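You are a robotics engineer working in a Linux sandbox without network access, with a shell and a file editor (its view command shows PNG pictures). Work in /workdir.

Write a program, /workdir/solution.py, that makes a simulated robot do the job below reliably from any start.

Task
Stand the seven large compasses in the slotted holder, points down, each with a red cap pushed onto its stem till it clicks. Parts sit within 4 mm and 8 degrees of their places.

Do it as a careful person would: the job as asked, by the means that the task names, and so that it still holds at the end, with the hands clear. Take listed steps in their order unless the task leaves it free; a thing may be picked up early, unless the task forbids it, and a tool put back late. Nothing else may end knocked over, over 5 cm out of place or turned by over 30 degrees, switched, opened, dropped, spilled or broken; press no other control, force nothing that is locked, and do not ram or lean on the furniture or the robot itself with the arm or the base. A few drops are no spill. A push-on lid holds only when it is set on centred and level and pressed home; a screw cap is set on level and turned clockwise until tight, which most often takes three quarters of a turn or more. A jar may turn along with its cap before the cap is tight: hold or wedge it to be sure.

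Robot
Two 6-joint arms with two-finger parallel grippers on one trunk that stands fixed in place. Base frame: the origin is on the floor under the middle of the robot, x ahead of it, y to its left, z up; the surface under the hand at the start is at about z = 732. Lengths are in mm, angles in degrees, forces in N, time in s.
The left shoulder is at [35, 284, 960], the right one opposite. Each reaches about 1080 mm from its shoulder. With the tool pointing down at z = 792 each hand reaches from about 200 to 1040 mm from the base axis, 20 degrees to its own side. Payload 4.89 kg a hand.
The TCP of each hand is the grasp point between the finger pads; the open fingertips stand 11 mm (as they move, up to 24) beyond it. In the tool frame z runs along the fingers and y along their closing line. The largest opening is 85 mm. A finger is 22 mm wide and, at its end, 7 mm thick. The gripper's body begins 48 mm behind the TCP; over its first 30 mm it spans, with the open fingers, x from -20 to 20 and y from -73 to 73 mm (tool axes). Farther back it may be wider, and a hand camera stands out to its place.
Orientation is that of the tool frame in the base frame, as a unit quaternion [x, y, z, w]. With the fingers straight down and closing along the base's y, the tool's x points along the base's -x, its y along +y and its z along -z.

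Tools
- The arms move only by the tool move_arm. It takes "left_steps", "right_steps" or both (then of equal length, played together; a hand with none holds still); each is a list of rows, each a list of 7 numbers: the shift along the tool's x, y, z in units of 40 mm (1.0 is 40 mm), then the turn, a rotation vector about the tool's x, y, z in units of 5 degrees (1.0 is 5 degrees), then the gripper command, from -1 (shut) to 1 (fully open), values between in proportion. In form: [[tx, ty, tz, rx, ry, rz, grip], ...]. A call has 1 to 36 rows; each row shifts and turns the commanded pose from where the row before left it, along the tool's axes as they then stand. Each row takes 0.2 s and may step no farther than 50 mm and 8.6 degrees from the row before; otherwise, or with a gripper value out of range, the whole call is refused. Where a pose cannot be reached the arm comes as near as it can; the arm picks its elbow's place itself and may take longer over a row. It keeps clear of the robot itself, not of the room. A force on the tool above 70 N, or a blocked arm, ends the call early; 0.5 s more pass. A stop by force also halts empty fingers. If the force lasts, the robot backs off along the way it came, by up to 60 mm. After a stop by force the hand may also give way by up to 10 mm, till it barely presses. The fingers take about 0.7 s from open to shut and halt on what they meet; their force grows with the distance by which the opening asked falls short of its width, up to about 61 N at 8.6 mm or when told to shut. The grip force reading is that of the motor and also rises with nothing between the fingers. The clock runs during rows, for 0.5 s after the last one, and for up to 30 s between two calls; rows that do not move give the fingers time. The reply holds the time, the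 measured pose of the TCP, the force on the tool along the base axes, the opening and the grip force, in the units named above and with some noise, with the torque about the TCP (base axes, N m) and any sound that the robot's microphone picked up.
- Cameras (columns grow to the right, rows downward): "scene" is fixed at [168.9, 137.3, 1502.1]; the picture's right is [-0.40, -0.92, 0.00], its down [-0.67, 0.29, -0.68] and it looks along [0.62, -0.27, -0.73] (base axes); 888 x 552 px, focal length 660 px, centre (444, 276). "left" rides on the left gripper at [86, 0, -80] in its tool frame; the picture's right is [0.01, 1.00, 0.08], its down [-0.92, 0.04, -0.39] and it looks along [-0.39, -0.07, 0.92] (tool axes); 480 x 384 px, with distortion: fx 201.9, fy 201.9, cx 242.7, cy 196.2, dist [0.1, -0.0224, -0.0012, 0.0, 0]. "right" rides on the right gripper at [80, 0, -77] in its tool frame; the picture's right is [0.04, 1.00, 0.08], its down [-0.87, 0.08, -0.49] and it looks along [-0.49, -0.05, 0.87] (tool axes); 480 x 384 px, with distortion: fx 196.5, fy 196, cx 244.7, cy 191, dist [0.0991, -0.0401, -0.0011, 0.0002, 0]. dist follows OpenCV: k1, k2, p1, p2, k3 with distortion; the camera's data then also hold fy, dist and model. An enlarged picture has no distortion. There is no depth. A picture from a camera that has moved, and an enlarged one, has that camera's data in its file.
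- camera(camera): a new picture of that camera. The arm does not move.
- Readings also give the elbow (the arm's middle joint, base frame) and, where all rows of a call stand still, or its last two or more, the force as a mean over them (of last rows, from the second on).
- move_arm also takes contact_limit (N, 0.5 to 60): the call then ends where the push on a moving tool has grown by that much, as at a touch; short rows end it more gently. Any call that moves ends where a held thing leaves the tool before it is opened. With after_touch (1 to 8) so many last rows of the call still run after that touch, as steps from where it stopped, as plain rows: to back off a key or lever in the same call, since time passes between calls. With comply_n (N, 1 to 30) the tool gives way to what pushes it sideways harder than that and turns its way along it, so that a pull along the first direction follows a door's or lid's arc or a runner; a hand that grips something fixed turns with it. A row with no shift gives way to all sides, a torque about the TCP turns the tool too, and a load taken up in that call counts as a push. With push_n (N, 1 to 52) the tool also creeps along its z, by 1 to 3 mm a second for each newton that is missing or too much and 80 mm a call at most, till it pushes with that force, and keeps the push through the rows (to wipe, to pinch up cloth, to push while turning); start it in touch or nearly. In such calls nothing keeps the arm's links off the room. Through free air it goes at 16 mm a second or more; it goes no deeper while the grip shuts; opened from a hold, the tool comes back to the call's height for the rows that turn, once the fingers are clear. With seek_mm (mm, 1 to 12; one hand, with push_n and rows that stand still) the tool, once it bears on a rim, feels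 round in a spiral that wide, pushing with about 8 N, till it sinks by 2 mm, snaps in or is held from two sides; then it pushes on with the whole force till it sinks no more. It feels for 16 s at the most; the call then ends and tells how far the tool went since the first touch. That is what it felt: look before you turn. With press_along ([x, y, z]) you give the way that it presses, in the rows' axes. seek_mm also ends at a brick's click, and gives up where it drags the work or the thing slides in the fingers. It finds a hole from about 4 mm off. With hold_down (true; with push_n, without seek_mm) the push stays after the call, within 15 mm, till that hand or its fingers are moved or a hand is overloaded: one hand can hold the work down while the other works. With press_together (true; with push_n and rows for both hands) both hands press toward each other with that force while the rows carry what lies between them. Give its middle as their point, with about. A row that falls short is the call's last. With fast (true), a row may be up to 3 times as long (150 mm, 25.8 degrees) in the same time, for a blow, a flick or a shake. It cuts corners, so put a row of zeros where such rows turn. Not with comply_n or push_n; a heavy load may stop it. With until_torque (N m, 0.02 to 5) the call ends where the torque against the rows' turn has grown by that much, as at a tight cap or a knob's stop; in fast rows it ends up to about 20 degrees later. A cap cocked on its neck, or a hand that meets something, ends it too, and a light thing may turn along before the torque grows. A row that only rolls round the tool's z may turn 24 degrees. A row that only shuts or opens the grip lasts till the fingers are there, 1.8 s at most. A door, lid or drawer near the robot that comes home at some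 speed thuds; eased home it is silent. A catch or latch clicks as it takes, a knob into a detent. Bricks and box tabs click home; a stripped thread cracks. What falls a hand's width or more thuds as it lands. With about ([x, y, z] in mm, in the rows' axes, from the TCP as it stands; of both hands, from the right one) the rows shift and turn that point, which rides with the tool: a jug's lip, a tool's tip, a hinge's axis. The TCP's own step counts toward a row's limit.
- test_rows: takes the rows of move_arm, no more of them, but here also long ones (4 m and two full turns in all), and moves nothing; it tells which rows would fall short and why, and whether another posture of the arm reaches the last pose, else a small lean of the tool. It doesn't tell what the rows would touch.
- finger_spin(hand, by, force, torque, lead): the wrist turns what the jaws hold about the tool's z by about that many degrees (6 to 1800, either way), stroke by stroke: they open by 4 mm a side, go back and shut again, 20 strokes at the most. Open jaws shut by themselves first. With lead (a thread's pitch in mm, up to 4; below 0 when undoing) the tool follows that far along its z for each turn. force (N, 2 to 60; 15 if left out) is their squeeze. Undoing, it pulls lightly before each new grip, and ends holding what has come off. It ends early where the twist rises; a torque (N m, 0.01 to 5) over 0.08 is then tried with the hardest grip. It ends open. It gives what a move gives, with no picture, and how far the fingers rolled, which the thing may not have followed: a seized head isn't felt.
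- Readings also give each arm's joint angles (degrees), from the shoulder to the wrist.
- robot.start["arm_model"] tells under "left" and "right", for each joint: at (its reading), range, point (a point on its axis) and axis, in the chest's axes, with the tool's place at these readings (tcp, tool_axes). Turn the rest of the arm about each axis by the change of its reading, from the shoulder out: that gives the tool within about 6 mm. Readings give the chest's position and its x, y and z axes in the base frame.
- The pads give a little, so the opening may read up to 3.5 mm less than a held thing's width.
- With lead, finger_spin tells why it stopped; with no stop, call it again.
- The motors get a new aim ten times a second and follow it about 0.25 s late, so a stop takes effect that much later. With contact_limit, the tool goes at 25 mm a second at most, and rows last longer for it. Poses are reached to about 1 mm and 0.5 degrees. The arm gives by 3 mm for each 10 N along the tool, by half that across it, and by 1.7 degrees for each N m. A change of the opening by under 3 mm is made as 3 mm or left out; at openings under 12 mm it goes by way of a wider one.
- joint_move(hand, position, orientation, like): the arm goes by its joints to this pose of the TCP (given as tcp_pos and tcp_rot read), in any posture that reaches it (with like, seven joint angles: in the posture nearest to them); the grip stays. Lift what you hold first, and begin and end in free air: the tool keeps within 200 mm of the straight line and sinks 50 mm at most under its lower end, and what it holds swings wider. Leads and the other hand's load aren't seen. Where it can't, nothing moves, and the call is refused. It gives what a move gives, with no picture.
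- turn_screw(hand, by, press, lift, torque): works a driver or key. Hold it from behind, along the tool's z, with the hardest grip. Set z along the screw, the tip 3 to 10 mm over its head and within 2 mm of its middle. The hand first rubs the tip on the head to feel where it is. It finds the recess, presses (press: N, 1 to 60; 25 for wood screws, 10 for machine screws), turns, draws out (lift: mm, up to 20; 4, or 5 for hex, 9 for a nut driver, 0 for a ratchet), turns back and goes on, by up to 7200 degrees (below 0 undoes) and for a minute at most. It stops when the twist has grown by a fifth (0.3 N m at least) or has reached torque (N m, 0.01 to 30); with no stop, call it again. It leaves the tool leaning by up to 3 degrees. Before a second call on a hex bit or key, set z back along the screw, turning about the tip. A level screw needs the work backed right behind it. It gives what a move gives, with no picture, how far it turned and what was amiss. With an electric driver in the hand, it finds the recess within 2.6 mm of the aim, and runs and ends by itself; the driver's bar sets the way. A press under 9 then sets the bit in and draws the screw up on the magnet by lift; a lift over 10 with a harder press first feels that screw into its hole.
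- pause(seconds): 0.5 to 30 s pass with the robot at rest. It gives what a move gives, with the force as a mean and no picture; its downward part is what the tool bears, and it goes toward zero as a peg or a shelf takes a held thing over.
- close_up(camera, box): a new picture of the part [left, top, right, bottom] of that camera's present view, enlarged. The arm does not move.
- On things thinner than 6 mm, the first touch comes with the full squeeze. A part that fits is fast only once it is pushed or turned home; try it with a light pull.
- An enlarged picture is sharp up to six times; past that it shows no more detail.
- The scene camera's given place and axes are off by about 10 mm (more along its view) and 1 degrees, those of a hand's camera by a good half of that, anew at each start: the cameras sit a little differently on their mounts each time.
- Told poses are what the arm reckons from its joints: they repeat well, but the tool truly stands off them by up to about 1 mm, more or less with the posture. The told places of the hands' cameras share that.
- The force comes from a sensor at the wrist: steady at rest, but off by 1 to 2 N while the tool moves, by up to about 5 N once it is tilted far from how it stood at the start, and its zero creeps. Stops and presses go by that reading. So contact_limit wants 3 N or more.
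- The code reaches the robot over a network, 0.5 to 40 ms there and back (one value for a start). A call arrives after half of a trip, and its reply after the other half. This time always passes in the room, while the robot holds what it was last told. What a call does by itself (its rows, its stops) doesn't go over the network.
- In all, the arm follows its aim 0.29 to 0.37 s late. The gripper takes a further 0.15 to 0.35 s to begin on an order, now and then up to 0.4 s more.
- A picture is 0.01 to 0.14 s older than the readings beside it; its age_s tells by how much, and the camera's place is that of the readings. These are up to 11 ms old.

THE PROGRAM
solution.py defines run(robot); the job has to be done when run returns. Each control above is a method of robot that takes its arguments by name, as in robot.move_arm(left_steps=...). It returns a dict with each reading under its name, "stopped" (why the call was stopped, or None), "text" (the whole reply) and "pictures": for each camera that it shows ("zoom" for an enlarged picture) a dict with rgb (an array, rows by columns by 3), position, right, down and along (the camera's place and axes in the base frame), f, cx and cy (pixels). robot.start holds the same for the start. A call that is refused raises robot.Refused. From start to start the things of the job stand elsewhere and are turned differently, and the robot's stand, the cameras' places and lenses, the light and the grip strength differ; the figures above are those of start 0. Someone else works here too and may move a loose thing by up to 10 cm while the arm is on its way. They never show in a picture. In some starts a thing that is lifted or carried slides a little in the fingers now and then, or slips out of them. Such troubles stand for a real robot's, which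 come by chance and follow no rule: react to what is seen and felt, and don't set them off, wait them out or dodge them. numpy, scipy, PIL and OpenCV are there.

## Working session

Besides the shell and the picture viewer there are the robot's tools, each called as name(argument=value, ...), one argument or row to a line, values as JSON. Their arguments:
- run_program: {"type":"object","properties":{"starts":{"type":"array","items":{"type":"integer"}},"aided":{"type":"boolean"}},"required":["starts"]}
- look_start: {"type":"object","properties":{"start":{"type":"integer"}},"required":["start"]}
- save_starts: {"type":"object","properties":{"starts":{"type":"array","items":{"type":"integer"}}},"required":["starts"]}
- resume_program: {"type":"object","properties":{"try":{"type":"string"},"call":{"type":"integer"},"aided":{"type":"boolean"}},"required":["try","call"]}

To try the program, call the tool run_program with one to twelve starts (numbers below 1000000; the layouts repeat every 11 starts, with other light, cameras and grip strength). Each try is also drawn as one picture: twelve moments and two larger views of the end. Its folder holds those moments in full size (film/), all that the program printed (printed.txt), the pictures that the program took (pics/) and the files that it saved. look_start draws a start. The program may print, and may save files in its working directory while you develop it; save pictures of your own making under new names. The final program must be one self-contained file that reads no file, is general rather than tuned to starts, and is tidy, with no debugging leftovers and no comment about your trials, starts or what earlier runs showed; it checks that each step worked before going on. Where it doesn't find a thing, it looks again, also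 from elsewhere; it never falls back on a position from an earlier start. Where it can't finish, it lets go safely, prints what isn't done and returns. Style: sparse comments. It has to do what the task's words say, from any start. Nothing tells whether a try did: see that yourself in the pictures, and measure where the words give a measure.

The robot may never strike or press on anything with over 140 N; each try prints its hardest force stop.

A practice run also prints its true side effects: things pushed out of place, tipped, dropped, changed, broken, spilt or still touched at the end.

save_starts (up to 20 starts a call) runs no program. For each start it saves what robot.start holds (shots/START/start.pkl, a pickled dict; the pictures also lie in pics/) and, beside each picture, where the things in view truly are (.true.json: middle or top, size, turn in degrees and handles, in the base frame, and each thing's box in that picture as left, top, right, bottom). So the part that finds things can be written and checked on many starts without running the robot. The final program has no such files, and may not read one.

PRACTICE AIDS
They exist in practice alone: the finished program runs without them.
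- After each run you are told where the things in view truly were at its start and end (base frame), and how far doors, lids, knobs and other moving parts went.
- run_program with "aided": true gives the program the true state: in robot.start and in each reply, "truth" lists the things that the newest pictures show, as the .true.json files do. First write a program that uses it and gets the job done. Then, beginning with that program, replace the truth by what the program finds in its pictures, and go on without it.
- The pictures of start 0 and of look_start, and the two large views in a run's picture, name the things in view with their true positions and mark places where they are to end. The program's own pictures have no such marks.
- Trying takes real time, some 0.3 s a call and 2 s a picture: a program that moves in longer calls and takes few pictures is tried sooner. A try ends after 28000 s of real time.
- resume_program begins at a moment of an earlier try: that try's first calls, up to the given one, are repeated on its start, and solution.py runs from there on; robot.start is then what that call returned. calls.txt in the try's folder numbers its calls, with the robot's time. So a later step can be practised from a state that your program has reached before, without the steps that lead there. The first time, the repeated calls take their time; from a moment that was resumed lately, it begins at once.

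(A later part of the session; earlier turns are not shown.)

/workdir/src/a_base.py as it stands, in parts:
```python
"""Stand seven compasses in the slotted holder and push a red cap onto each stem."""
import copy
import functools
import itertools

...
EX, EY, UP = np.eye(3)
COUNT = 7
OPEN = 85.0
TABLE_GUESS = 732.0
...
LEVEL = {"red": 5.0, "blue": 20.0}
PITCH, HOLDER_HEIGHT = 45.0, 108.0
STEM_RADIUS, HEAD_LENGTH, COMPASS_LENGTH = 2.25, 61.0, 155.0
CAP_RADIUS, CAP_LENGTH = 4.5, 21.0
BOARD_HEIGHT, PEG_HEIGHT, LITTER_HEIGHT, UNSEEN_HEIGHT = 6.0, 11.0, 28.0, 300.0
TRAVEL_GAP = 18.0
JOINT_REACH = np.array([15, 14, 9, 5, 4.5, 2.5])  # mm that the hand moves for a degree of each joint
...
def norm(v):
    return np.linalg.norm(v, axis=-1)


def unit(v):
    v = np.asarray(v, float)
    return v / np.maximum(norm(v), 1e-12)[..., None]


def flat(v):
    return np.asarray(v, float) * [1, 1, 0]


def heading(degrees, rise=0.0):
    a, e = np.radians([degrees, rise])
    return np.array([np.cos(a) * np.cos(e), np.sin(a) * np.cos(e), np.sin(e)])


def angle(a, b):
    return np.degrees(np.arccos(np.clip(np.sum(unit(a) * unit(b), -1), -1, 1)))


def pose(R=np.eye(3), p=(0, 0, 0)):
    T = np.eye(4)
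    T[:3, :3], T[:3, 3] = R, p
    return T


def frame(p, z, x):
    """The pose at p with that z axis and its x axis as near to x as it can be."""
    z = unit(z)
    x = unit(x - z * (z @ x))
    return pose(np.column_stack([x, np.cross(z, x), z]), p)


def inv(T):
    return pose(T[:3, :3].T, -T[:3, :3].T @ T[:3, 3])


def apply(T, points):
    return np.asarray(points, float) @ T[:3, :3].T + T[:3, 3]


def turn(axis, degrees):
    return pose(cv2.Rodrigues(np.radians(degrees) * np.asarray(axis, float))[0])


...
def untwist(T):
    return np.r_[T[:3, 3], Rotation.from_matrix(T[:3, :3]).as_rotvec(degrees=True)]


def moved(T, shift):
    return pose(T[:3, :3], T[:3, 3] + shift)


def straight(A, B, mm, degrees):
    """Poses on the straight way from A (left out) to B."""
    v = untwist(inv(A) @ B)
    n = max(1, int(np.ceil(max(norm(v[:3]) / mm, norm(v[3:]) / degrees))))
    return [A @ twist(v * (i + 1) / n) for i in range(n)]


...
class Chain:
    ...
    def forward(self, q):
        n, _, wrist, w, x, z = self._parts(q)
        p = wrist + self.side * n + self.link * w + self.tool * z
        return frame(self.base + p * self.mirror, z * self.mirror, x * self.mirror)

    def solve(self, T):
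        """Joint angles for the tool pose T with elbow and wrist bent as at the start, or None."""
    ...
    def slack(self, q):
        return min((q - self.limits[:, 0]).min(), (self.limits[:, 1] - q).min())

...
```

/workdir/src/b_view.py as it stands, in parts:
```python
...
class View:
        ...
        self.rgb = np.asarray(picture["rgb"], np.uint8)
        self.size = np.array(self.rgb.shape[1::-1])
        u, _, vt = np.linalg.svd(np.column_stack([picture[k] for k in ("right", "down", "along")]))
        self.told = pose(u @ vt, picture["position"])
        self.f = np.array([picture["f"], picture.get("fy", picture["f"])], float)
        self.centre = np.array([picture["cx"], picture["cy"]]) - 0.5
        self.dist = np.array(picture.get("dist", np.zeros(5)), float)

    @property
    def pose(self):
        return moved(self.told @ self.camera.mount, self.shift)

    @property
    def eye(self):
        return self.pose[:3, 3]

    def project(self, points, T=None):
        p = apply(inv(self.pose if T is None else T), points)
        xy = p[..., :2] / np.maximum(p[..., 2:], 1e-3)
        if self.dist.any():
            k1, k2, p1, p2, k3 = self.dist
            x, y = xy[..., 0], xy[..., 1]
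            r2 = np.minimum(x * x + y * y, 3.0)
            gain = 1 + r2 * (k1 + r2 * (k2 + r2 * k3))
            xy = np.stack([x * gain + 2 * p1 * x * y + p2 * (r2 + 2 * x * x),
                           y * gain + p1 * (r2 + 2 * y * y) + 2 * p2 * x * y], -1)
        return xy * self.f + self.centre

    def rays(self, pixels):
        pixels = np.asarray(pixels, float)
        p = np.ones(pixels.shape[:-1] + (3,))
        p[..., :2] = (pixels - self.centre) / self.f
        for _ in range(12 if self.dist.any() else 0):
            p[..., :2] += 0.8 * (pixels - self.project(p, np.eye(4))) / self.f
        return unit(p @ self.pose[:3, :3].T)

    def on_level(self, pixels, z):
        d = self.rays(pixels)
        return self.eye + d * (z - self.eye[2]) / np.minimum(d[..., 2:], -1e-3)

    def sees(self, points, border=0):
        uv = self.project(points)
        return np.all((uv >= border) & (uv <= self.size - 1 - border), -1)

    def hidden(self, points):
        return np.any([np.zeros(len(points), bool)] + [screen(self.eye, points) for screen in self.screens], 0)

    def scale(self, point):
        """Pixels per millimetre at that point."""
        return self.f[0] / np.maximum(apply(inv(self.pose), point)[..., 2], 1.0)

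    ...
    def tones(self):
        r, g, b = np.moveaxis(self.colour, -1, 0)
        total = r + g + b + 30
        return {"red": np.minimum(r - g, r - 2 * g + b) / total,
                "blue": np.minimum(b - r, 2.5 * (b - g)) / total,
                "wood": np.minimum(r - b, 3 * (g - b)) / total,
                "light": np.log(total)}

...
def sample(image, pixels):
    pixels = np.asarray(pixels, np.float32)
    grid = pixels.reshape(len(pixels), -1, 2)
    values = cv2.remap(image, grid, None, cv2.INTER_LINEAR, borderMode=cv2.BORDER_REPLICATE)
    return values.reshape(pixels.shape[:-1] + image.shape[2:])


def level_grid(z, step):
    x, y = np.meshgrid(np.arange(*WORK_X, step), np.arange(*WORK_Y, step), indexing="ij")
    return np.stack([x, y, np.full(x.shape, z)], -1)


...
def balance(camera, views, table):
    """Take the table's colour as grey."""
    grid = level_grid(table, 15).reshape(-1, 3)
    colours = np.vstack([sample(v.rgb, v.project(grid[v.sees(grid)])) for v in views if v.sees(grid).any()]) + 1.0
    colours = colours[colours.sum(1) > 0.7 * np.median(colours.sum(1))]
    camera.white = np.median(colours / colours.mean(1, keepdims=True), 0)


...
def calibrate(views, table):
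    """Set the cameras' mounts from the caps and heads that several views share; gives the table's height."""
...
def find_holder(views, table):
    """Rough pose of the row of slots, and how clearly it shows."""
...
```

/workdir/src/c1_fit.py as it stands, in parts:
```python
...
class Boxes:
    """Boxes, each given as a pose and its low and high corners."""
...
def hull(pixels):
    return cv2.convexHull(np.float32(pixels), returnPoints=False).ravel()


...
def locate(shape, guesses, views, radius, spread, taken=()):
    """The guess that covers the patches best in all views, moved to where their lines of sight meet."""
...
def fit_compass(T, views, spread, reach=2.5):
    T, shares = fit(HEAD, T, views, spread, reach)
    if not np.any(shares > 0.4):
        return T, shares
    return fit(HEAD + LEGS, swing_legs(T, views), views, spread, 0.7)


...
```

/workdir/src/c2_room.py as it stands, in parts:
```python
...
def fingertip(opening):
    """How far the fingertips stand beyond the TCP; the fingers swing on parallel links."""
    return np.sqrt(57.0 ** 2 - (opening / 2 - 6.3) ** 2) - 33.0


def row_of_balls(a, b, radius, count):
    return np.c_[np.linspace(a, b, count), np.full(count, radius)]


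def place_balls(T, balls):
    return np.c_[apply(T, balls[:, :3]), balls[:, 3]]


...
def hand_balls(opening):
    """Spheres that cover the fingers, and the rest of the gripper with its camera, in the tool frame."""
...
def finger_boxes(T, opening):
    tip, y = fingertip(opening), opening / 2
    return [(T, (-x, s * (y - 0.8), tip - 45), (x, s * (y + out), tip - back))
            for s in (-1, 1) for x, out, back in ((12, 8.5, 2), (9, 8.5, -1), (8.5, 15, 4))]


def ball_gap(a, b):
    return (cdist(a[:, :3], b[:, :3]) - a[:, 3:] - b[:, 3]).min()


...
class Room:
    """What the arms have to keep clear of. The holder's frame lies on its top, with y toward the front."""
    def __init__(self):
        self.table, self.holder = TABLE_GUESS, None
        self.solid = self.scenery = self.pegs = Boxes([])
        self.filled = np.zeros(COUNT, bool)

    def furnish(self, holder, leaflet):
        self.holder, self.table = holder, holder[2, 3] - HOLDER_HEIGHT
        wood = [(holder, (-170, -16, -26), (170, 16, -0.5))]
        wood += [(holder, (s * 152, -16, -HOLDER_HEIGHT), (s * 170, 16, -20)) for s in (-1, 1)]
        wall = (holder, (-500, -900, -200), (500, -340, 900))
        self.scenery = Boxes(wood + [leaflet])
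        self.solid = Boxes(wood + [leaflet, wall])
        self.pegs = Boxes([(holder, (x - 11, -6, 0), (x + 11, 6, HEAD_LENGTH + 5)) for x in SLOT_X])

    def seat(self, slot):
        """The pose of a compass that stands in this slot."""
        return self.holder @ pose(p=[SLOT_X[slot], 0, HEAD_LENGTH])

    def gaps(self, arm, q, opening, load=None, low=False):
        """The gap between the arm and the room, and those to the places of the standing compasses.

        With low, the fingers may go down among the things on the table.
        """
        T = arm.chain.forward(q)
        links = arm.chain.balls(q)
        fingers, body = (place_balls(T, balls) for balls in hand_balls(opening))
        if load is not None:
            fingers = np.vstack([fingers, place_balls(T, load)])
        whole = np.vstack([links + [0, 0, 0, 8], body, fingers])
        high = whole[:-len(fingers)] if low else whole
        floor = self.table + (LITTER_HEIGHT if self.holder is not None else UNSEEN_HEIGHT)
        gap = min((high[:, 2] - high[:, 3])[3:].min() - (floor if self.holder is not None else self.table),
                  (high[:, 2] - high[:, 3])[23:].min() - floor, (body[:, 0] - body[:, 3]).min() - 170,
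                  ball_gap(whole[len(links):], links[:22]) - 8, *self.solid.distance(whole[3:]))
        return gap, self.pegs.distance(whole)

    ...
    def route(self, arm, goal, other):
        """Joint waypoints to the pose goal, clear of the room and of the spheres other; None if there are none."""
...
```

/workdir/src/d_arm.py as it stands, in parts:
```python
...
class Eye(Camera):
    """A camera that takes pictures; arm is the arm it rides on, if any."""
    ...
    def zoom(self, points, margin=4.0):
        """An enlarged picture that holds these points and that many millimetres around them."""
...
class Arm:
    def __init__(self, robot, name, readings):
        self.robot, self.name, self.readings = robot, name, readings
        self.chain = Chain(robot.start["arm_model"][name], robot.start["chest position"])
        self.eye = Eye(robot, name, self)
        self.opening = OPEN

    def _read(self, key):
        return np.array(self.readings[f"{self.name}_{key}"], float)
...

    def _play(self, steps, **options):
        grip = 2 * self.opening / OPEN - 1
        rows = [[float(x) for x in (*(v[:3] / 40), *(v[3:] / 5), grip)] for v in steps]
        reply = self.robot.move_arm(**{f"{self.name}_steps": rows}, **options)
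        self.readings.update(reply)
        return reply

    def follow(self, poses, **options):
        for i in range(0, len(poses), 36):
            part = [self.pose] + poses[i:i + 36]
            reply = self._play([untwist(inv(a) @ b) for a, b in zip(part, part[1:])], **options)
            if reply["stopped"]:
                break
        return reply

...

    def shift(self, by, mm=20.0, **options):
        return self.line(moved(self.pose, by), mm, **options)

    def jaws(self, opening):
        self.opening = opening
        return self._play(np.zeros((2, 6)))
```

View /tmp/m.png

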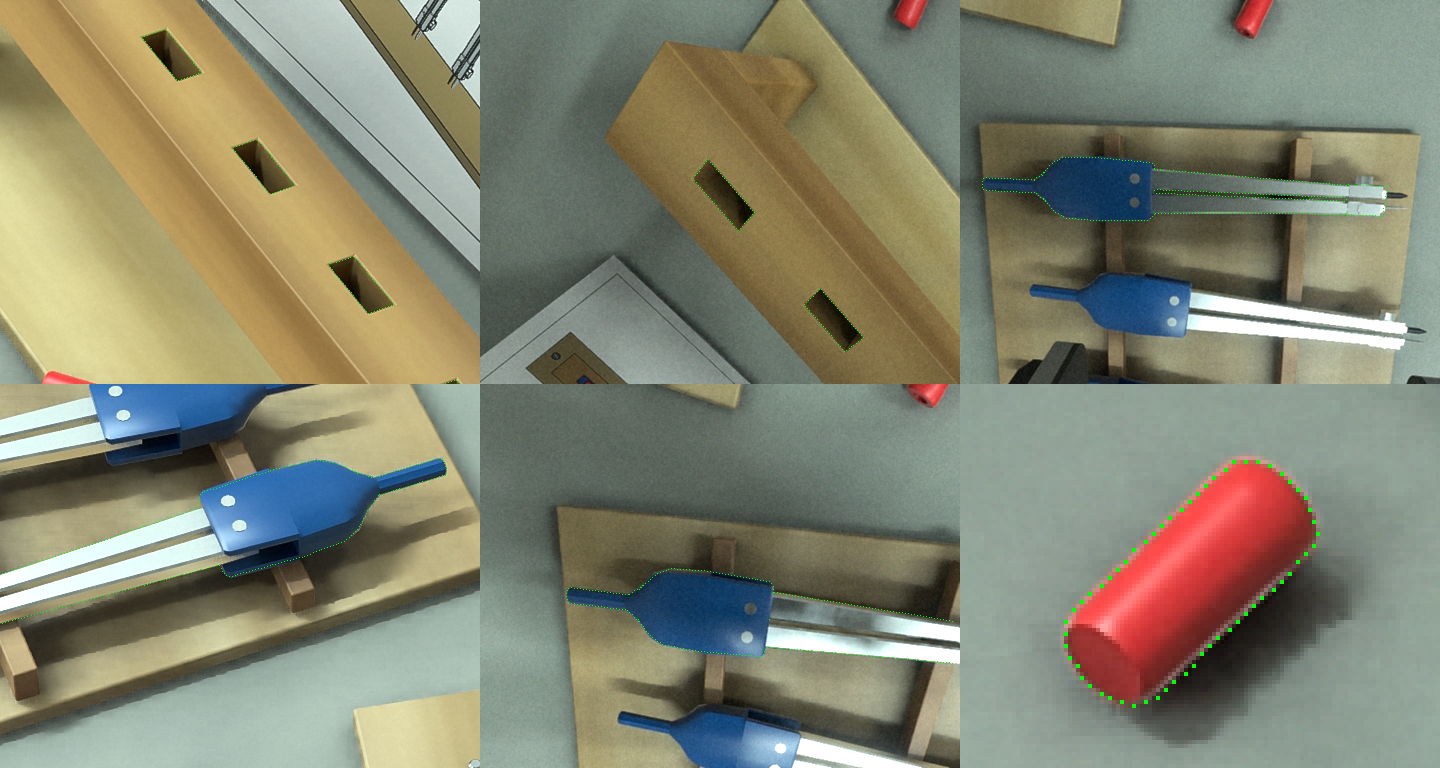

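```bash
cd /workdir; python3 - <<'E'
s=open('src/d_arm.py').read()
s=s.replace('''        self.opening = OPEN

''','''        self.opening, self.load = OPEN, None
        self.home = frame([430, 0.72 * self.chain.base[1], TABLE_GUESS + 390], -UP, -EX)
        self.home_joints = self.chain.solve(self.home)

''',1)
s=s.replace('''    def _play(''','''    @property
    def span(self):
        return round(max(self.width, 0))

    def balls(self, q=None):
        q = self.joints if q is None else q
        hand = [*hand_balls(self.span)] + ([] if self.load is None else [self.load])
        return np.vstack([self.chain.balls(q), place_balls(self.chain.forward(q), np.vstack(hand))])

    def screens(self, eye, tool=None, opening=None):
        """Tests for what the arm hides from that eye, now or with its tool at that pose."""
        q, tool = (self.joints, self.pose) if tool is None else (self.chain.solve(tool), tool)
        opening = self.span if opening is None else opening
        balls = np.vstack([self.chain.balls(q), place_balls(tool, hand_balls(opening)[1])]) * [1, 1, 1, 0.92]
        balls = balls[norm(balls[:, :3] - eye) > balls[:, 3] + 12]
        return [functools.partial(balls_hide, balls), Boxes(finger_boxes(tool, opening)).hide]

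    def aims(self, place, target):
        """Tool poses, with their joint angles, that put the camera at place with target in its picture; handiest first."""
        z = unit(target - place)
        level, back = frame(place, z, np.cross(UP + 0.01 * EX, z)), inv(self.eye.bracket @ self.eye.mount)
        found, now = [], self.joints
        for roll, (tip, pan) in itertools.product(range(0, 360, 30), ((-14, 0), (-30, 0), (-16, 28), (-16, -28))):
            T = level @ turn(UP, roll) @ turn(EX, tip) @ turn(EY, pan) @ back
            q = self.chain.solve(T)
            if q is not None and T[2, 2] < 0.1:
                found.append((norm(q - now) + abs(pan) + abs(tip) - 3 * min(self.chain.slack(q), 20), T, q))
        return [(T, q) for _, T, q in sorted(found, key=lambda f: f[0])]

    def _play(''')
s=s.replace('''    def shift(''','''    def sweep(self, way, goal):
        """Follow joint waypoints to the pose goal."""
        poses = [self.pose]
        for a, b in zip(way, way[1:]):
            for q in np.linspace(a, b, int(np.abs((b - a) * JOINT_REACH).sum() / 4) + 2)[1:]:
                T = self.chain.forward(q)
                step = untwist(inv(poses[-1]) @ T)
                if norm(step[:3]) > 28 or norm(step[3:]) > 6.3:
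                    poses.append(T)
        return self.follow(poses[1:] + [goal, goal])

    def shift(''')
open('src/d_arm.py','w').write(s)
s=open('src/c2_room.py').read()
s=s.replace('''        self.table, self.holder = TABLE_GUESS, None
''','''        self.table, self.holder, self.litter = TABLE_GUESS, None, UNSEEN_HEIGHT
''')
s=s.replace('''        floor = self.table + (LITTER_HEIGHT if self.holder is not None else UNSEEN_HEIGHT)
        gap = min((high[:, 2] - high[:, 3])[3:].min() - (floor if self.holder is not None else self.table),
                  (high[:, 2] - high[:, 3])[23:].min() - floor, (body[:, 0] - body[:, 3]).min() - 170,
''','''        gap = min((high[:, 2] - high[:, 3])[12:].min() - self.table - self.litter, (body[:, 0] - body[:, 3]).min() - 170,
''')
s=s.replace("self.holder, self.table = holder, holder[2, 3] - HOLDER_HEIGHT","self.holder, self.table, self.litter = holder, holder[2, 3] - HOLDER_HEIGHT, LITTER_HEIGHT")
s=s.replace("(500, -340, 900)","(500, -280, 900)")
open('src/c2_room.py','w').write(s)
E
sed -i 's/45.0, 108.0/45.0, 106.5/' src/a_base.py
cat > src/e_plan.py <<'E'


# ---------------------------------------------------------------- things and grasps

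@dataclasses.dataclass(frozen=True, eq=False)
class Kind:
    name: str
    tone: str
    shape: list  # what shows by its tone
    solid: list
    balls: np.ndarray
    top: float  # z of the upper end in its own frame
    width: float  # between the fingers
    hover: float  # height of its origin over the seat before it goes in
    rest: float  # the same once it is home


COMPASSES = Kind("compass", "blue", HEAD, HEAD + LEGS,
                 np.vstack([row_of_balls((0, 0, -30), (0, 0, -54), 11, 3), row_of_balls((0, 0, -70), (0, 0, -149), 6, 9)]),
                 top=0.0, width=2 * STEM_RADIUS, hover=COMPASS_LENGTH - HEAD_LENGTH + 12, rest=0.0)
CAPS = Kind("cap", "red", CAP, CAP, row_of_balls((0, 0, -6), (0, 0, 6), CAP_RADIUS, 3),
            top=CAP_LENGTH / 2, width=2 * CAP_RADIUS, hover=CAP_LENGTH / 2 + 14, rest=-7.0)


@dataclasses.dataclass(eq=False)
class Thing:
    kind: Kind
    pose: np.ndarray
    views: list = dataclasses.field(default_factory=list)
    mouth: float = 0.0  # how sure it is that a cap's mouth is toward -z

    @property
    def middle(self):
        return apply(self.pose, self.kind.shape[-1][1].mean(0))

    @property
    def ends(self):
        return apply(self.pose, [(0, 0, self.kind.top), (0, 0, self.kind.solid[-1][1][:, 2].min())])


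@dataclasses.dataclass(eq=False)
class Grasp:
    arm: Arm
    tool: np.ndarray
    inward: np.ndarray  # the way along which the fingers come down round the thing
    depth: float  # how far they then reach past its axis
    opening: int
    style: tuple  # lean, roll and swivel
    cost: float
    crowded: np.ndarray  # slots whose compasses would be in the way

    @property
    def ready(self):
        return moved(self.tool, -14 * self.inward - 30 * self.tool[:3, 2])


def lying(kind, middle, yaw, pitch=0.0, roll=0.0):
    """A pose with the kind's middle at that point and its axis along yaw and pitch."""
    return frame(middle, heading(yaw, pitch), heading(yaw + 90)) @ turn(UP, roll) @ pose(p=-kind.shape[-1][1].mean(0))


def upright(T):
    """The nearest pose to T whose z axis points up."""
    axis = np.cross(T[:3, 2], UP)
    return pose(turn(unit(axis), angle(T[:3, 2], UP))[:3, :3] @ T[:3, :3], T[:3, 3])


class Relief:
    """A height map, a cell to the millimetre, of what lies round the upper end of a thing."""

    REACH = 60

    def __init__(self, thing, others, table):
        n = 2 * self.REACH + 1
        self.corner = thing.ends[0, :2] - self.REACH
        self.height = np.zeros((n, n), np.float32)
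        x, y = np.meshgrid(*(self.corner[:, None] + np.arange(n)))
        wood, bare, pegs = np.zeros((3, n, n), bool)
        for view in thing.views:
            grid = np.stack([x, y, np.full(x.shape, table + BOARD_HEIGHT)], -1)
            uv = view.project(grid)
            shown = view.sees(grid) & ~view.hidden(grid.reshape(-1, 3)).reshape(n, n)
            shown &= ~ndimage.binary_dilation((sample(view.tones["red"], uv) > 0.09) | (sample(view.tones["blue"], uv) > 0.07))
            timber = shown & (sample(view.tones["wood"], uv) > 0.075)
            wood, bare = wood | timber, bare | (shown & ~timber)
            if thing.kind is CAPS:
                grey = shown & ~timber
                specks = ndimage.binary_opening(grey, np.ones((2, 2)))
                specks &= ~ndimage.binary_propagation(ndimage.binary_opening(grey, np.ones((7, 7))), mask=grey)
                pegs |= specks & (ndimage.uniform_filter(timber * 1.0, 11) > 0.3)
        board = ndimage.binary_closing(ndimage.binary_opening(wood & ~bare, np.ones((3, 3))), np.ones((7, 7)))
        self.height[board] = BOARD_HEIGHT
        self.height[pegs] = PEG_HEIGHT
        for other in others:
            for _, corners in other.kind.solid:
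                points = apply(other.pose, corners)
                mask = np.zeros((n, n), np.uint8)
                cv2.fillConvexPoly(mask, np.int32(np.round(points[hull(points[:, :2]), :2] - self.corner)), 1)
                self.height = np.maximum(self.height, mask * np.float32(points[:, 2].max() - table))
        self.height = cv2.dilate(self.height, np.ones((3, 3))) + table

    def clearance(self, points):
        i, j = np.int32(np.clip(np.round(points[..., :2] - self.corner), 0, 2 * self.REACH)).T
        return (points[..., 2] - self.height[j, i].T).min(-1)


@functools.lru_cache(None)
def finger_skin(opening, width):
    """Points on the ends of the fingers all along their way from that opening to that width."""
    tip = fingertip(opening)
    rim = [(s * (7 + 4 * np.sin(a)), tip - 4 + 4 * np.cos(a)) for s in (-1, 1) for a in np.radians([0, 30, 60, 90])]
    rim += [(x, tip) for x in (-3.5, 0, 3.5)] + [(s * 11, tip - back) for s in (-1, 1) for back in (8, 12, 17, 24, 32)]
    points = [(x, s * y, z) for x, z in rim for s in (-1, 1) for y in np.arange(opening / 2 + 7.5, width / 2, -2.3)]
    points += [(x, s * (opening / 2 + out), tip - back) for x in (-7, 0, 7) for s in (-1, 1)
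               for out, back in ((10.5, 5), (14, 9), (14, 16), (14, 25))]
    return np.array(points)


def grasp_pose(thing, style, opening):
    """The tool's pose with the fingers just level with the thing's axis, and the way in.

    The hand leans toward the upper end, rolls about the thing's axis and swivels about the way in.
    A swivel of None is the grasp for fitting the thing, which keeps to its upper end.
    """
    lean, roll, swivel = style
    axis = thing.pose[:3, 2]
    down = -UP if abs(axis[2]) < 0.95 else EX
    if swivel is None or thing.kind is COMPASSES:
        at, corner = thing.kind.top - np.clip(0.3 * (lean - 20), -6, 6), -7
        if lean < 0:
            at, corner = thing.kind.top - 10, 7
    else:
        at, corner = 0, -7 * np.sign(lean)
    base = frame(apply(thing.pose, [0, 0, at]), down - axis * (axis @ down), -axis) @ turn(EX, roll)
    if swivel:
        base = frame(base[:3, 3], -UP, -axis + 0.01 * EX) @ turn(UP, swivel)
    return base @ turn(EY, lean) @ pose(p=[-corner, 0, 4 - fingertip(opening)]) @ turn(EY, -lean) @ pose(
        p=[0, 0, -4]) @ turn(EY, lean), base[:3, 2]


class Planner:
    def __init__(self, room, arms):
        self.room, self.arms = room, arms

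    def rate(self, arm, poses, opening, load=None, low=False):
        """The cost of working at these poses and the slots that have to be empty for it; None if it can't be done."""
        cost, crowded = 0.0, np.zeros(COUNT, bool)
        joints = [arm.chain.solve(T) for T in poses]
        if any(q is None for q in joints) or np.ptp(joints, axis=0).max() > 60:
            return None
        for q in joints:
            gap, pegs = self.room.gaps(arm, q, opening, load, low)
            if gap < 1:
                return None
            crowded |= pegs < 3
            cost = max(cost, max(0, 1 - gap / 25) * 3 + max(0, 1 - arm.chain.slack(q) / 18) * 5)
        return cost, crowded

    def grasps(self, thing, relief, styles, arms=None):
        kind, found = thing.kind, []
        depths = np.arange(8.0, 0.4, -0.5)
        for style in styles:
            lean, roll, swivel = style
            across = np.radians(swivel or 0)
            width = round(kind.width * abs(np.cos(across)) + CAP_LENGTH * abs(np.sin(across)))
            spare, least = (0.4, 2.5 if swivel is None else 1.0) if kind is CAPS else (1.2, 3.0)
            choices = []
            for opening in (width + 11, max(width + 6, 13)):
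                level, inward = grasp_pose(thing, style, opening)
                skin = apply(level, finger_skin(opening, width))
                free = depths[relief.clearance(skin + depths[:, None, None] * inward) >= spare]
                if len(free) and free[0] >= least:
                    choices.append((max(0, 6 - free[0]) + (opening < width + 11) * 0.8, free[0], opening, level))
            if not choices:
                continue
            cost, depth, opening, level = min(choices, key=lambda c: c[0])
            cost += abs(lean - (38 if swivel is None else 0)) / 10 + abs(roll) / 12 + 3 * abs(np.sin(2 * across))
            for arm in arms or self.arms:
                grasp = Grasp(arm, moved(level, depth * inward), inward, depth, opening, style, cost, None)
                rating = self.rate(arm, [grasp.tool, grasp.ready], opening, low=True)
                if rating and not (rating[1] & self.room.filled).any():
                    grasp.cost, grasp.crowded = cost + rating[0], rating[1]
                    found.append(grasp)
        return sorted(found, key=lambda g: g.cost)

    def seating(self, arm, kind, hold, slot):
        """The best way to fit a thing that sits in the tool as hold: cost, crowded slots, its pose when home."""
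        best = None
        for yaw in (0, 180) if kind is COMPASSES else range(0, 360, 12):
            home = self.room.seat(slot) @ turn(UP, yaw) @ pose(p=[0, 0, kind.rest])
            tool = home @ inv(hold)
            toward = -unit(flat(tool[:3, 2])) @ self.room.holder[:3, 1]
            if toward < 0.2 and tool[2, 2] > -0.9:
                continue
            rating = self.rate(arm, [tool, moved(tool, (kind.hover - kind.rest + 6) * UP)], 20)
            if rating:
                rating[1][slot] = False
                cost = rating[0] + 2 * (1 - toward)
                if not (rating[1] & self.room.filled).any() and (best is None or cost < best[0]):
                    best = (cost, rating[1], home)
        return best

    def assign(self, things, options, slots):
        """The grasp and slot for the first thing that leave the others, taken in order, the best choices."""
        seatings = {}

        def seating(i, grasp, slot):
            thing = things[i]
            hold = inv(grasp.tool) @ thing.pose
            key = (grasp.arm, grasp.style, slot, i == 0)
            if key not in seatings:
                seatings[key] = self.seating(grasp.arm, thing.kind, hold, slot)
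            return seatings[key]

        def bits(mask):
            return frozenset(np.flatnonzero(mask))

        table = {(i, slot): sorted(((g.cost + s[0], bits(g.crowded | s[1]), g) for g in options[i][:24]
                                    for s in [seating(i, g, slot)] if s), key=lambda row: row[0])
                 for i in range(len(things)) for slot in slots}

        @functools.lru_cache(None)
        def best(i, used):
            if i == len(things) or len(used) == len(slots):
                return 0, None, None
            choices = [(30 + best(i + 1, used)[0], None, None)] if i else [(1e9, None, None)]
            for slot in set(slots) - used:
                for cost, crowded, grasp in table[i, slot]:
                    if not crowded & used:
                        choices.append((cost + best(i + 1, used | {slot})[0], grasp, slot))
                        break
            return min(choices, key=lambda c: c[0])

        return best(0, frozenset())[1:]
E
cat > src/f_job.py <<'E'


# ---------------------------------------------------------------- the job

class Setback(Exception):
    """A step did not work out; the job looks again and goes on from what it finds."""


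class Job:
    def __init__(self, robot):
        self.robot = robot
        readings = dict(robot.start)
        self.arms = [Arm(robot, name, readings) for name in ("right", "left")]
        self.scene = Eye(robot, "scene")
        self.eyes = [self.scene] + [arm.eye for arm in self.arms]
        self.room = Room()
        self.planner = Planner(self.room, self.arms)
        self.capped = np.zeros(COUNT, bool)
        self.things = []
        self.overview = []

    # ---- moving

    def other(self, arm):
        return self.arms[arm is self.arms[0]]

    def checked(self, arm, reply):
        if arm.load is not None and arm.width < 2.5:
            raise Setback("the thing left the fingers")
        if reply["stopped"]:
            raise Setback(reply["stopped"])
        return reply

    def travel(self, arm, goal):
        other = self.other(arm)
        way = self.room.route(arm, goal, other.balls())
        if way is None and other.load is None and norm(other.joints - other.home_joints) > 3:
            back = self.room.route(other, other.home, arm.balls())
            if back is not None:
                self.checked(other, other.sweep(back, other.home))
                way = self.room.route(arm, goal, other.balls())
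        if way is None:
            raise Setback("no clear way")
        self.checked(arm, arm.sweep(way, goal))
        off = untwist(inv(arm.pose) @ goal)
        if norm(off[:3]) > 6 or norm(off[3:]) > 3:
            raise Setback("the arm fell short")

    def vantage(self, arm, places, target, sights=None, screens=(), avoid=None):
        """Take the camera to the first of the places that it can reach and that has a clear sight; tells if it did."""
        other = self.other(arm)
        avoid = other.balls() if avoid is None else np.vstack([avoid, other.balls()])
        sights = np.reshape(target if sights is None else sights, (-1, 3))
        for place in places:
            if norm(place - arm.chain.base) > 1150 or any(s(place, sights).any() for s in (self.room.scenery.hide, *screens)):
                continue
            for T, q in arm.aims(place, target)[:5]:
                if self.room.gap(arm, q, arm.span) > TRAVEL_GAP and ball_gap(arm.balls(q), avoid) > 50:
                    way = self.room.route(arm, T, other.balls())
                    if way is not None:
                        self.checked(arm, arm.sweep(way, T))
                        return True
        return False

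    # ---- looking

    def screens(self, eye):
        return [self.room.scenery.hide] + [s for arm in self.arms for s in arm.screens(eye)]

    def wide(self, eye):
        view = eye.wide()
        view.screens = self.screens(view.eye)
        return view

    def close_ups(self, points, margin, eyes=None, sights=None):
        """Enlarged pictures of the points from those cameras that now have a good part of the sights in view."""
        views = []
        sights = np.reshape(points if sights is None else sights, (-1, 3))
        for eye in eyes or self.eyes:
            preview = eye.preview()
            preview.screens = self.screens(preview.eye)
            if np.mean(preview.sees(sights, 6) & ~preview.hidden(sights)) > 0.4 and preview.scale(sights[0]) > 0.25:
                views.append(eye.zoom(points, margin))
                views[-1].screens = preview.screens
        return views

    def tour(self, arm, stops):
        views = []
        for place, target, yaw in stops:
            z = unit(target - place)
            T = frame(place, z, np.cross(heading(yaw), z)) @ turn(EX, -12) @ inv(arm.eye.bracket)
            way = self.room.route(arm, T, self.other(arm).balls())
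            if way is not None:
                self.checked(arm, arm.sweep(way, T))
                views.append(self.wide(arm.eye))
        self.travel(arm, arm.home)
        return views + [self.wide(arm.eye)]

    def look_round(self, attempt=0):
        """Wide pictures from all cameras; each attempt takes them from other places."""
        random = np.random.default_rng(attempt)
        views = []
        for arm in self.arms:
            side = np.array([1, np.sign(arm.chain.base[1]), 1])
            ground = self.room.table * UP
            views += self.tour(arm, [(side * place + ground + min(attempt, 1) * random.uniform(-60, 60, 3) * [1, 1, 0.3],
                                      side * [*target, 0] + ground, side[1] * yaw) for place, target, yaw in TOUR])
        return views + [self.wide(self.scene)]

    def get_bearings(self):
        for arm in self.arms:
            self.checked(arm, arm.shift(max(0, arm.home[2, 3] - arm.pose[2, 3]) * UP))
        self.travel(self.arms[1], self.arms[1].home)
        views = []
        for attempt in range(3):
            views += self.look_round(attempt)
            for eye in self.eyes:
                balance(eye, [v for v in views if v.camera is eye], TABLE_GUESS)
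            table, tracks = calibrate(views, TABLE_GUESS)
            if table is None:
                continue
            score, holder = find_holder(views, table)
            log("cal", table, len(tracks), score, [untwist(e.mount) for e in self.eyes])
            if score < 0.02:
                continue
            front = np.mean([t[0][2] for _, t in tracks], 0) - holder[:3, 3]
            holder = holder @ turn(UP, 180 * (front @ holder[:3, 1] < 0))
            leaflet = find_leaflet(views, holder)
            self.room.furnish(holder, leaflet)
            holder = self.measure_holder()
            if holder is not None:
                self.room.furnish(holder, leaflet)
                for view in views:
                    view.screens[0] = self.room.scenery.hide
                self.overview = views
                log("holder", holder[:3, 3], holder[:3, 0], holder[2, 3] - table)
                return True
            self.room.__init__()
        return False

    def measure_holder(self):
        holder = self.room.holder
        slots = apply(holder, np.outer(SLOT_X, EX) + UP)
        views = [v for half in (slots[:3], slots[-3:]) for v in self.close_ups(half, 16, [self.scene])]
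        for half in (slots[:3], slots[-3:]):
            arm = min(self.arms, key=lambda a: norm(half[1] - a.chain.base))
            places = [half[1] + holder[:3, :3] @ heading(90 + a, 55) * 230 for a in (0, 30, -30, 60, -60)]
            if self.vantage(arm, places, half[1]):
                views += self.close_ups(half, 16, [arm.eye])
        for reach in (5, 2):
            holder, shares = fit(SLOTS, holder, views, [5, 5, 5, 0.01, 0.01, 2], reach)
        log("holder fit", shares, [v.shift for v in views])
        return holder if np.sum(shares > 0.6) >= 2 else None

    def guesses(self, kind, middle, tilted=False):
        yaws = range(0, 360 if kind is COMPASSES or tilted else 180, 15 if tilted or kind is CAPS else 6)
        pitches = (-60, -30, -12, 12, 30, 60, 85) if kind is COMPASSES else (25, 55, 90)
        rolls = (0, 45, 90, 135) if kind is COMPASSES else (0,)
        return [lying(kind, middle, *angles) for angles in itertools.product(yaws, *((pitches, rolls) if tilted else ()))]

    def settle(self, kind, T, views, tilt):
        """Fit a loose thing; gives its pose, or None if the pictures don't bear it out."""
        for view in views:
            view.shift = np.zeros(3)
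        if kind is COMPASSES:
            T, shares = fit_compass(T, views, [4, 4, 4, tilt, 5, 2 * tilt])
        else:
            T, shares = fit(CAP, T, views, [4, 4, 4, tilt, 15, 0.01])
        shares = shares[~np.isnan(shares)]
        log("  settle", kind.name, T[:3, 3], T[:3, 2], shares)
        return (T, shares.mean()) if len(shares) and shares.mean() > 0.55 else (None, 0)

    def take_stock(self, kind, views):
        """Find the loose things of that kind: patches on which the wide views agree, then close-ups of each."""
        self.things = [t for t in self.things if t.kind is not kind]
        for point in agreed_spots(views, kind.tone, self.room):
            known = [t for t in self.things if t.kind is kind]
            if any(norm(t.middle - point) < (20 if kind is COMPASSES else 8) for t in known):
                continue
            self.things.append(Thing(kind, lying(kind, point, 0)))
            if not self.identify(self.things[-1], point):
                self.things.pop()
        log("stock", kind.name, [t.middle.round() for t in self.things if t.kind is kind])

    def identify(self, thing, point):
        kind = thing.kind
        margin, radius = (75, 14) if kind is COMPASSES else (25, 8)
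        sights = point + 4 * UP
        views = self.close_ups(point, margin, sights=sights)
        for arm in sorted(self.arms, key=lambda a: norm(point - a.chain.base)) * 2:
            if len(views) >= 2 and max(angle(views[0].eye - point, v.eye - point) for v in views) > 20:
                break
            places = [point + heading(a, e) * 260 for e in (65, 45) for a in range(0, 360, 45)]
            places = [p for p in places if all(angle(p - point, v.eye - point) > 25 for v in views)]
            if self.vantage(arm, sorted(places, key=lambda p: norm(p - arm.pose[:3, 3])), point, sights):
                views += self.close_ups(point, margin, [arm.eye], sights)
        taken = [t.pose for t in self.things if t.kind is kind and t is not thing]
        best = 0
        for tilted in (False, True) if views else ():
            T, scores = locate(kind.shape, self.guesses(kind, point, tilted), views, radius, [15, 15, 8], taken)
            T, share = self.settle(kind, T, views, 12 if tilted else 0.5) if scores.max() > 0.5 else (None, 0)
            if share > best + 0.05:
                thing.pose, thing.views, best = T, views, share
            if best > 0.75:
                break
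        return best > 0 and all(norm(t.middle - thing.middle) > 7 for t in self.things if t is not thing and t.kind is kind)

    def refresh(self, thing):
        """Look at the thing again with all cameras; a Setback if it is no longer about where it was."""
        kind = thing.kind
        sights = np.array([thing.ends[0], thing.middle]) + 5 * UP
        views = self.close_ups([thing.ends[0], 2 * thing.middle - thing.ends[0]], 18, sights=sights)
        taken = [t.pose for t in self.things if t.kind is kind and t is not thing]
        T, scores = locate(kind.shape, [thing.pose], views, 5, [5, 5, 2], taken) if views else (None, np.zeros(1))
        T = self.settle(kind, T, views, 0.5)[0] if scores.max() > 0.5 else None
        if T is None:
            raise Setback(f"the {kind.name} is no longer where it was")
        thing.pose, thing.views = T, views

    def post_watcher(self, arm, kind, tool, home, also):
        """Put the free hand's camera where it sees, from the side, the place at which the thing goes in."""
        watcher = self.other(arm)
        hover = moved(tool, (kind.hover - kind.rest) * UP)
        stem_top = home[:3, 3] - kind.rest * UP
        heights = (-HEAD_LENGTH + 1, -20, 60) if kind is COMPASSES else (-12, -2, 5)
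        if kind is CAPS:
            hover = moved(tool, (CAP_LENGTH / 2 + 3 - kind.rest) * UP)
        sights = stem_top + np.outer(heights, UP)
        avoid = np.vstack([arm.balls(arm.chain.solve(T)) for T in (tool, hover, *also)])
        screens = arm.screens(np.zeros(3), hover, round(kind.width))
        scene = self.scene.preview().eye
        lines = [unit(stem_top - arm.eye.preview(hover).eye) * (1 if kind is CAPS else 0.3)]
        if not any(s(scene, sights).any() for s in screens):
            lines.append(0.5 * unit(stem_top - scene))

        def blur(place):
            rays = [*lines, unit(stem_top - place) * 250 / norm(stem_top - place)]
            return np.trace(np.linalg.inv(sum(np.eye(3) * (r @ r) - np.outer(r, r) for r in rays) + 1e-4 * np.eye(3))[:2, :2])

        places = [stem_top + heading(a, e) * d for a in range(0, 360, 15) for e in (18, 32, 48) for d in (240, 320, 420, 540)]
        places = [p for p in places if (p - stem_top) @ self.room.holder[:3, 1] > -20]
        if watcher.opening < OPEN:
            watcher.jaws(OPEN)
        ok = self.vantage(watcher, sorted(places, key=blur), sights.mean(0), sights, screens, avoid)
        log("watcher", ok, watcher.eye.preview().eye - stem_top, blur(watcher.eye.preview().eye), len(lines))

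    # ---- handling

    def relief(self, thing):
        return Relief(thing, [t for t in self.things if t is not thing], self.room.table)

    def take(self, thing, grasp):
        """Pick the thing up; gives its pose in the tool frame."""
        arm, kind = grasp.arm, thing.kind
        arm.jaws(grasp.opening)
        self.travel(arm, grasp.ready)
        self.refresh(thing)
        again = self.planner.grasps(thing, self.relief(thing), [grasp.style], [arm])
        if not again:
            raise Setback("no room for the fingers")
        grasp = again[0]
        if grasp.opening != arm.opening:
            arm.jaws(grasp.opening)
        own = [v.shift for v in thing.views if v.camera is arm.eye]
        offset = -own[0] if own else np.zeros(3)
        tool = moved(grasp.tool, offset)
        above = moved(tool, -(grasp.depth + 9) * grasp.inward)
        self.checked(arm, arm.line(above, 10))
        feel = 2.0 if kind is CAPS and grasp.depth < 6 else 0.0
        near = moved(tool, -3 * grasp.inward)
        reply = arm.follow(straight(above, near, 2, 2) + straight(near, moved(tool, feel * grasp.inward), 0.7, 2), contact_limit=3.5)
        depth = grasp.depth + (arm.pose[:3, 3] - tool[:3, 3]) @ grasp.inward
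        log("take", kind.name, arm.name, grasp.style, grasp.opening, "depth", grasp.depth, depth, bool(reply["stopped"]), arm.force)
        if reply["stopped"]:
            if depth < min(grasp.depth - 2.2, 2.0):
                raise Setback("the fingers met something")
            arm.shift(-0.7 * grasp.inward)
        arm.jaws(0)
        hold = inv(moved(arm.pose, -offset)) @ thing.pose
        hold[1, 3] = 0
        low, high = (kind.width - 2.2, kind.width + 1.6) if not grasp.style[2] else (6, 24)
        log("  width", arm.width, arm.force)
        if not low < arm.width < high:
            arm.jaws(grasp.opening)
            raise Setback(f"the fingers shut on {arm.width:.1f} mm")
        arm.load = place_balls(hold, kind.balls)
        self.things.remove(thing)
        lifted = moved(arm.pose, 14 * UP)
        self.checked(arm, arm.follow(straight(arm.pose, lifted, 5, 5) + straight(lifted, moved(lifted, -30 * tool[:3, 2]), 15, 5)))
        return hold

    def release(self, arm, width):
        arm.load = None
        arm.jaws(round(width) + 12)
        arm.shift(-22 * arm.pose[:3, 2] + 12 * UP, 10)

    def glance(self, arm, kind, hold):
        """How the thing sits in the fingers now, as the hand's own camera shows it."""
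        T = arm.pose @ hold
        points = apply(T, [(0, 0, kind.top), (0, 0, kind.shape[-1][1][:, 2].min())])
        view = arm.eye.zoom(points, 16)
        view.screens, view.slack = self.screens(view.eye), 0.3
        pivot = pose(p=[-3, 0, 20])
        guesses = [view.tool @ pivot @ turn(EY, a) @ inv(pivot) @ hold for a in (0, 8, -8, 16, -16, 25, -25)]
        T, scores = locate(kind.shape, guesses[:1], [view], 8, [4, 4, 4])
        T, shares = fit(kind.shape, T, [view], [1, 1, 4, 4, 4, 4 if kind is COMPASSES else 0.01])
        log("  glance", scores, shares, untwist(inv(view.tool @ hold) @ T))
        return hold

    def sight_compass(self, arm, hold, slot):
        """The pose of the held compass over its slot, from all cameras, each checked against the slots it sees."""
        T = arm.pose @ hold
        mouth = apply(self.room.holder, [SLOT_X[slot], 0, 1])
        line = apply(T, np.outer([-20, -50, -90, -140], UP))
        views = self.close_ups([*line, mouth], 14, [e for e in self.eyes if e is not arm.eye])
        for view in views:
            if fit(SLOTS, self.room.holder, [view], [0.01] * 6)[1][0] > 0.5:
                view.slack = 0.05
            else:
                view.shift = np.zeros(3)
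        views += self.close_ups(line, 14, [arm.eye], line[:2])
        T, scores = locate(HEAD[1:], [T], views, 6, [3, 3, 3])
        T, shares = fit_compass(T, views, [3, 3, 3, 5, 5, 5])
        log("  sight", [v.camera.name[0] + str(v.slack) for v in views], scores, shares, untwist(inv(arm.pose @ hold) @ T), [v.shift for v in views])
        if np.sum(shares > 0.5) < min(2, len(views)):
            raise Setback("the compass does not show clearly")
        return T

    def stand(self, arm, hold, slot):
        """Put the held compass into the slot."""
        hold = self.glance(arm, COMPASSES, hold)
        seating = self.planner.seating(arm, COMPASSES, hold, slot)
        if seating is None:
            raise Setback("the slot can't be reached with this hold")
        home = seating[2]
        hover = moved(home, COMPASSES.hover * UP)
        self.travel(arm, hover @ inv(hold))
        for _ in range(4):
            T = self.sight_compass(arm, hold, slot)
            hold = inv(arm.pose) @ T
            off = inv(hover) @ T
            tip = apply(off, [0, 0, -145])
            log("  off", tip[:2], untwist(off))
            if norm(tip[:2]) < 1.5 and norm(untwist(off)[3:]) < 1.5:
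                break
            self.checked(arm, arm.line(hover @ inv(hold), 5, 2))

        def at(height):
            return moved(home, height * UP) @ inv(hold)

        entry = COMPASS_LENGTH - HEAD_LENGTH
        self.checked(arm, arm.line(at(entry + 3), 5, 2))
        reply = arm.follow(straight(at(entry + 3), at(entry - 25), 1.2, 2), contact_limit=3.5)
        log("  entry", (arm.pose @ hold)[2, 3] - home[2, 3] - entry, bool(reply["stopped"]), arm.force)
        reply = arm.follow(straight(arm.pose, at(5), 4, 2) + straight(at(5), at(-2), 0.8, 2), contact_limit=3.5)
        log("  down", (arm.pose @ hold)[2, 3] - home[2, 3], bool(reply["stopped"]), arm.force)
        self.release(arm, COMPASSES.width)
        self.room.filled[slot] = True
        views = self.close_ups(apply(home, [(0, 0, 0), (0, 0, -61)]), 10)
        T, shares = fit(HEAD, home, views, [3, 3, 3, 5, 5, 8])
        log("  stands", untwist(inv(home) @ T), shares)

    def next_compass(self):
        things = [t for t in self.things if t.kind is COMPASSES]
        things.sort(key=lambda t: apply(inv(self.room.holder), t.middle)[1])
        styles = [(lean, roll, None) for lean in (12, 20, 28, 38, 48) for roll in range(-36, 37, 9)]
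        options = [self.planner.grasps(t, self.relief(t), styles) for t in things]
        slots = list(np.flatnonzero(~self.room.filled))
        for _ in things:
            grasp, slot = self.planner.assign(things, options, slots)
            if grasp:
                return things[0], grasp, slot
            things, options = things[1:] + things[:1], options[1:] + options[:1]
        raise Setback("no compass can be taken")

    def one_compass(self):
        thing, grasp, slot = self.next_compass()
        hold = inv(grasp.tool) @ thing.pose
        cost, _, home = self.planner.seating(grasp.arm, COMPASSES, hold, slot)
        log("PLAN", thing.middle, grasp.arm.name, grasp.style, grasp.cost, cost, "slot", slot)
        self.post_watcher(grasp.arm, COMPASSES, home @ inv(hold), home, [grasp.tool])
        self.stand(grasp.arm, self.take(thing, grasp), slot)
E
cat >> src/b_view.py <<'E'


def find_leaflet(views, holder):
    """A box round the leaflet, which leans back behind the holder."""
    foot = holder @ pose(p=[0, -42, -HOLDER_HEIGHT]) @ turn(EX, 35)
    return foot, (-450, -200, 0), (450, 0, 350)


def agreed_spots(views, tone, room):
    """Points just over the table at which most of the views that see them show that tone, the likeliest first."""
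    heights, radius, step = ((5, 11, 19), 11, 3) if tone == "red" else ((7, 19, 32, 48), 22, 5)
    masks = [np.float32(v.tones[tone] > (0.13 if tone == "red" else 0.1)) for v in views]
    grid = np.array([level_grid(room.table + z, step) for z in heights])
    shape, grid = grid.shape[:-1], grid.reshape(-1, *grid.shape[2:])
    votes = np.array([sample(m, v.project(grid)) * v.sees(grid) for v, m in zip(views, masks)]).reshape(len(views), -1)
    grid = grid.reshape(-1, 3)
    likely = np.flatnonzero(votes.sum(0) > 1.3)
    shown = np.array([v.sees(grid[likely]) & ~v.hidden(grid[likely]) for v in views])
    agreement = np.zeros(len(grid))
    count = (votes[:, likely] * shown).sum(0)
    agreement[likely] = (count > 1.3) * count / (shown.sum(0) + 0.5)
    agreement = ndimage.gaussian_filter(agreement.reshape(shape), (0, 0.25 * radius / step, 0.25 * radius / step)).ravel()
    spots = []
    for i in likely[np.argsort(-agreement[likely])]:
        if agreement[i] > 0.42 and all(norm(flat(grid[i] - s)) > radius for s in spots):
            spots.append(grid[i])
    return spots[:20]
E
cat >> src/a_base.py <<'E'
E
python3 - <<'E'
s=open('/workdir/src/a_base.py').read()
s=s.replace("import copy\n","import copy\nimport dataclasses\n")
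s=s.replace('''TRAVEL_GAP =''','''# Where a hand's camera goes for an overview, on its own side: place, point looked at, turn of the picture.
TOUR = (((500, 200, 460), (680, 100), 0), ((750, 150, 450), (850, 50), 0), ((820, 300, 430), (750, 50), -100),
        ((380, 20, 430), (750, 100), 20))
TRAVEL_GAP =''')
open('/workdir/src/a_base.py','w').write(s)
E
cat > dev/log.py <<'E'


import time, pickle, traceback
np.set_printoptions(precision=2,suppress=True,linewidth=250)
_N=[0,0,time.time(),0]
def _f(x):
    if isinstance(x,(float,np.floating)): return '%.2f'%x
    if isinstance(x,(list,tuple)): return '['+' '.join(_f(y) for y in x)+']'
    if isinstance(x,np.ndarray): return _f(x.tolist())
    return str(x)
def log(*a):
    with open('log.txt','a') as f: print('c%d p%d %ds'%(_N[0],_N[1],_N[3]),*[_f(x) for x in a],file=f)
class Spy:
    def __init__(s,robot): s._r=robot; s.start=robot.start; s.Refused=robot.Refused
    def __getattr__(s,k):
        def call(**kw):
            r=getattr(s._r,k)(**kw); _N[0]+=1
            _N[1]+= 2 if k=='move_arm' and 0 else 1
            _N[3]=r.get('time_s',_N[3])
            extra=[l for l in r['text'].split('\n') if not l.startswith(('left','right','chest','time','taken')) and 'times; it has' not in l and 'as much as was asked' not in l]
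            if extra: log('   TEXT',extra)
            return r
        return call
E
cat > dev/exp3.py <<'E'
def run(robot):
    job=Job(Spy(robot))
    try:
        job.get_bearings()
        job.take_stock(COMPASSES,job.overview)
        job.take_stock(CAPS,job.overview)
        for i in range(7): job.one_compass()
    except Exception: log(traceback.format_exc())
    pickle.dump(([(e.mount,e.white) for e in job.eyes],job.room.holder),open('cal.pkl','wb'))
    log('real',time.time()-_N[2])
E
cat src/*.py dev/log.py dev/exp3.py > solution.py; python3 -c "import solution"
```

```text
(no output)
```

run_program(
  starts=[0],
)

```text
start 0: the program ran to its end; ended at 437 s after 314 calls; force stops 0; side effects: the hand isn't clear of batch compass6; picture: runs/008_start0/film.png
truly, at the start (base frame, mm): large compass middle [988.0, -44.0, 750.0], turned 174.0 degrees; large compass middle [948.0, -63.0, 750.0], turned -7.0 degrees; large compass middle [888.0, -60.0, 750.0], turned -171.0 degrees; large compass middle [851.0, -52.0, 750.0], turned 178.0 degrees; large compass middle [818.0, -48.0, 750.0], turned -11.0 degrees; large compass middle [773.0, -36.0, 750.0], turned 173.0 degrees; large compass middle [726.0, -48.0, 750.0], turned 177.0 degrees; red cap middle [659.0, -26.0, 736.0], turned 152.0 degrees; red cap middle [776.0, -215.0, 736.0], turned 75.0 degrees; red cap middle [449.0, -103.0, 736.0], turned -83.0 degrees; red cap middle [575.0, -223.0, 736.0], turned 111.0 degrees; red cap middle [755.0, -254.0, 742.0], turned -48.0 degrees; red cap middle [513.0, -122.0, 742.0], turned 51.0 degrees; red cap middle [431.0, -282.0, 736.0], turned 93.0 degrees; leaflet middle [752.0, -470.0, 855.0], turned -174.0 degrees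; peg board middle [579.0, -106.0, 737.0], turned 167.0 degrees
truly, at the end (base frame, mm): large compass middle [864.0, -280.0, 822.0], turned -177.0 degrees; large compass middle [684.0, -283.0, 822.0], turned 3.0 degrees; large compass middle [729.0, -282.0, 822.0], turned -178.0 degrees; large compass middle [639.0, -284.0, 822.0], turned -175.0 degrees; large compass middle [594.0, -285.0, 822.0], turned 5.0 degrees; large compass middle [819.0, -281.0, 822.0], turned -180.0 degrees; large compass middle [774.0, -282.0, 822.0], turned 179.0 degrees; red cap middle [659.0, -26.0, 736.0], turned 152.0 degrees; red cap middle [776.0, -215.0, 736.0], turned 75.0 degrees; red cap middle [449.0, -103.0, 736.0], turned -83.0 degrees; red cap middle [575.0, -223.0, 736.0], turned 111.0 degrees; red cap middle [755.0, -254.0, 742.0], turned -48.0 degrees; red cap middle [513.0, -122.0, 742.0], turned 51.0 degrees; red cap middle [431.0, -282.0, 736.0], turned 93.0 degrees; pencil leg middle [815.0, -281.0, 795.0], turned to 0.0 degrees (shut 0.0, open 60.0); pencil leg middle [770.0, -282.0, 795.0], turned to 0.0 degrees (shut 0.0, open 60.0)
truly, parts that move: pencil leg turns from 0 (shut) to 60 (open) degrees: -0 at the start, -0 to -0 on the way, 0 at the end; pencil leg turns from 0 (shut) to 60 (open) degrees: 0 at the start, 0 to 0 on the way, 0 at the end; pencil leg turns from 0 (shut) to 60 (open) degrees: -0 at the start, -0 to -0 on the way, -0 at the end; pencil leg turns from 0 (shut) to 60 (open) degrees: -0 at the start, -0 to -0 on the way, -0 at the end; pencil leg turns from 0 (shut) to 60 (open) degrees: -0 at the start, -0 to -0 on the way, -0 at the end; pencil leg turns from 0 (shut) to 60 (open) degrees: 0 at the start, 0 to 0 on the way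, 0 at the end; pencil leg turns from 0 (shut) to 60 (open) degrees: 0 at the start, 0 to 0 on the way, 0 at the end; pencil leg turns from 0 (shut) to 60 (open) degrees: 0 at the start, 0 to 0 on the way, 0 at the end
```

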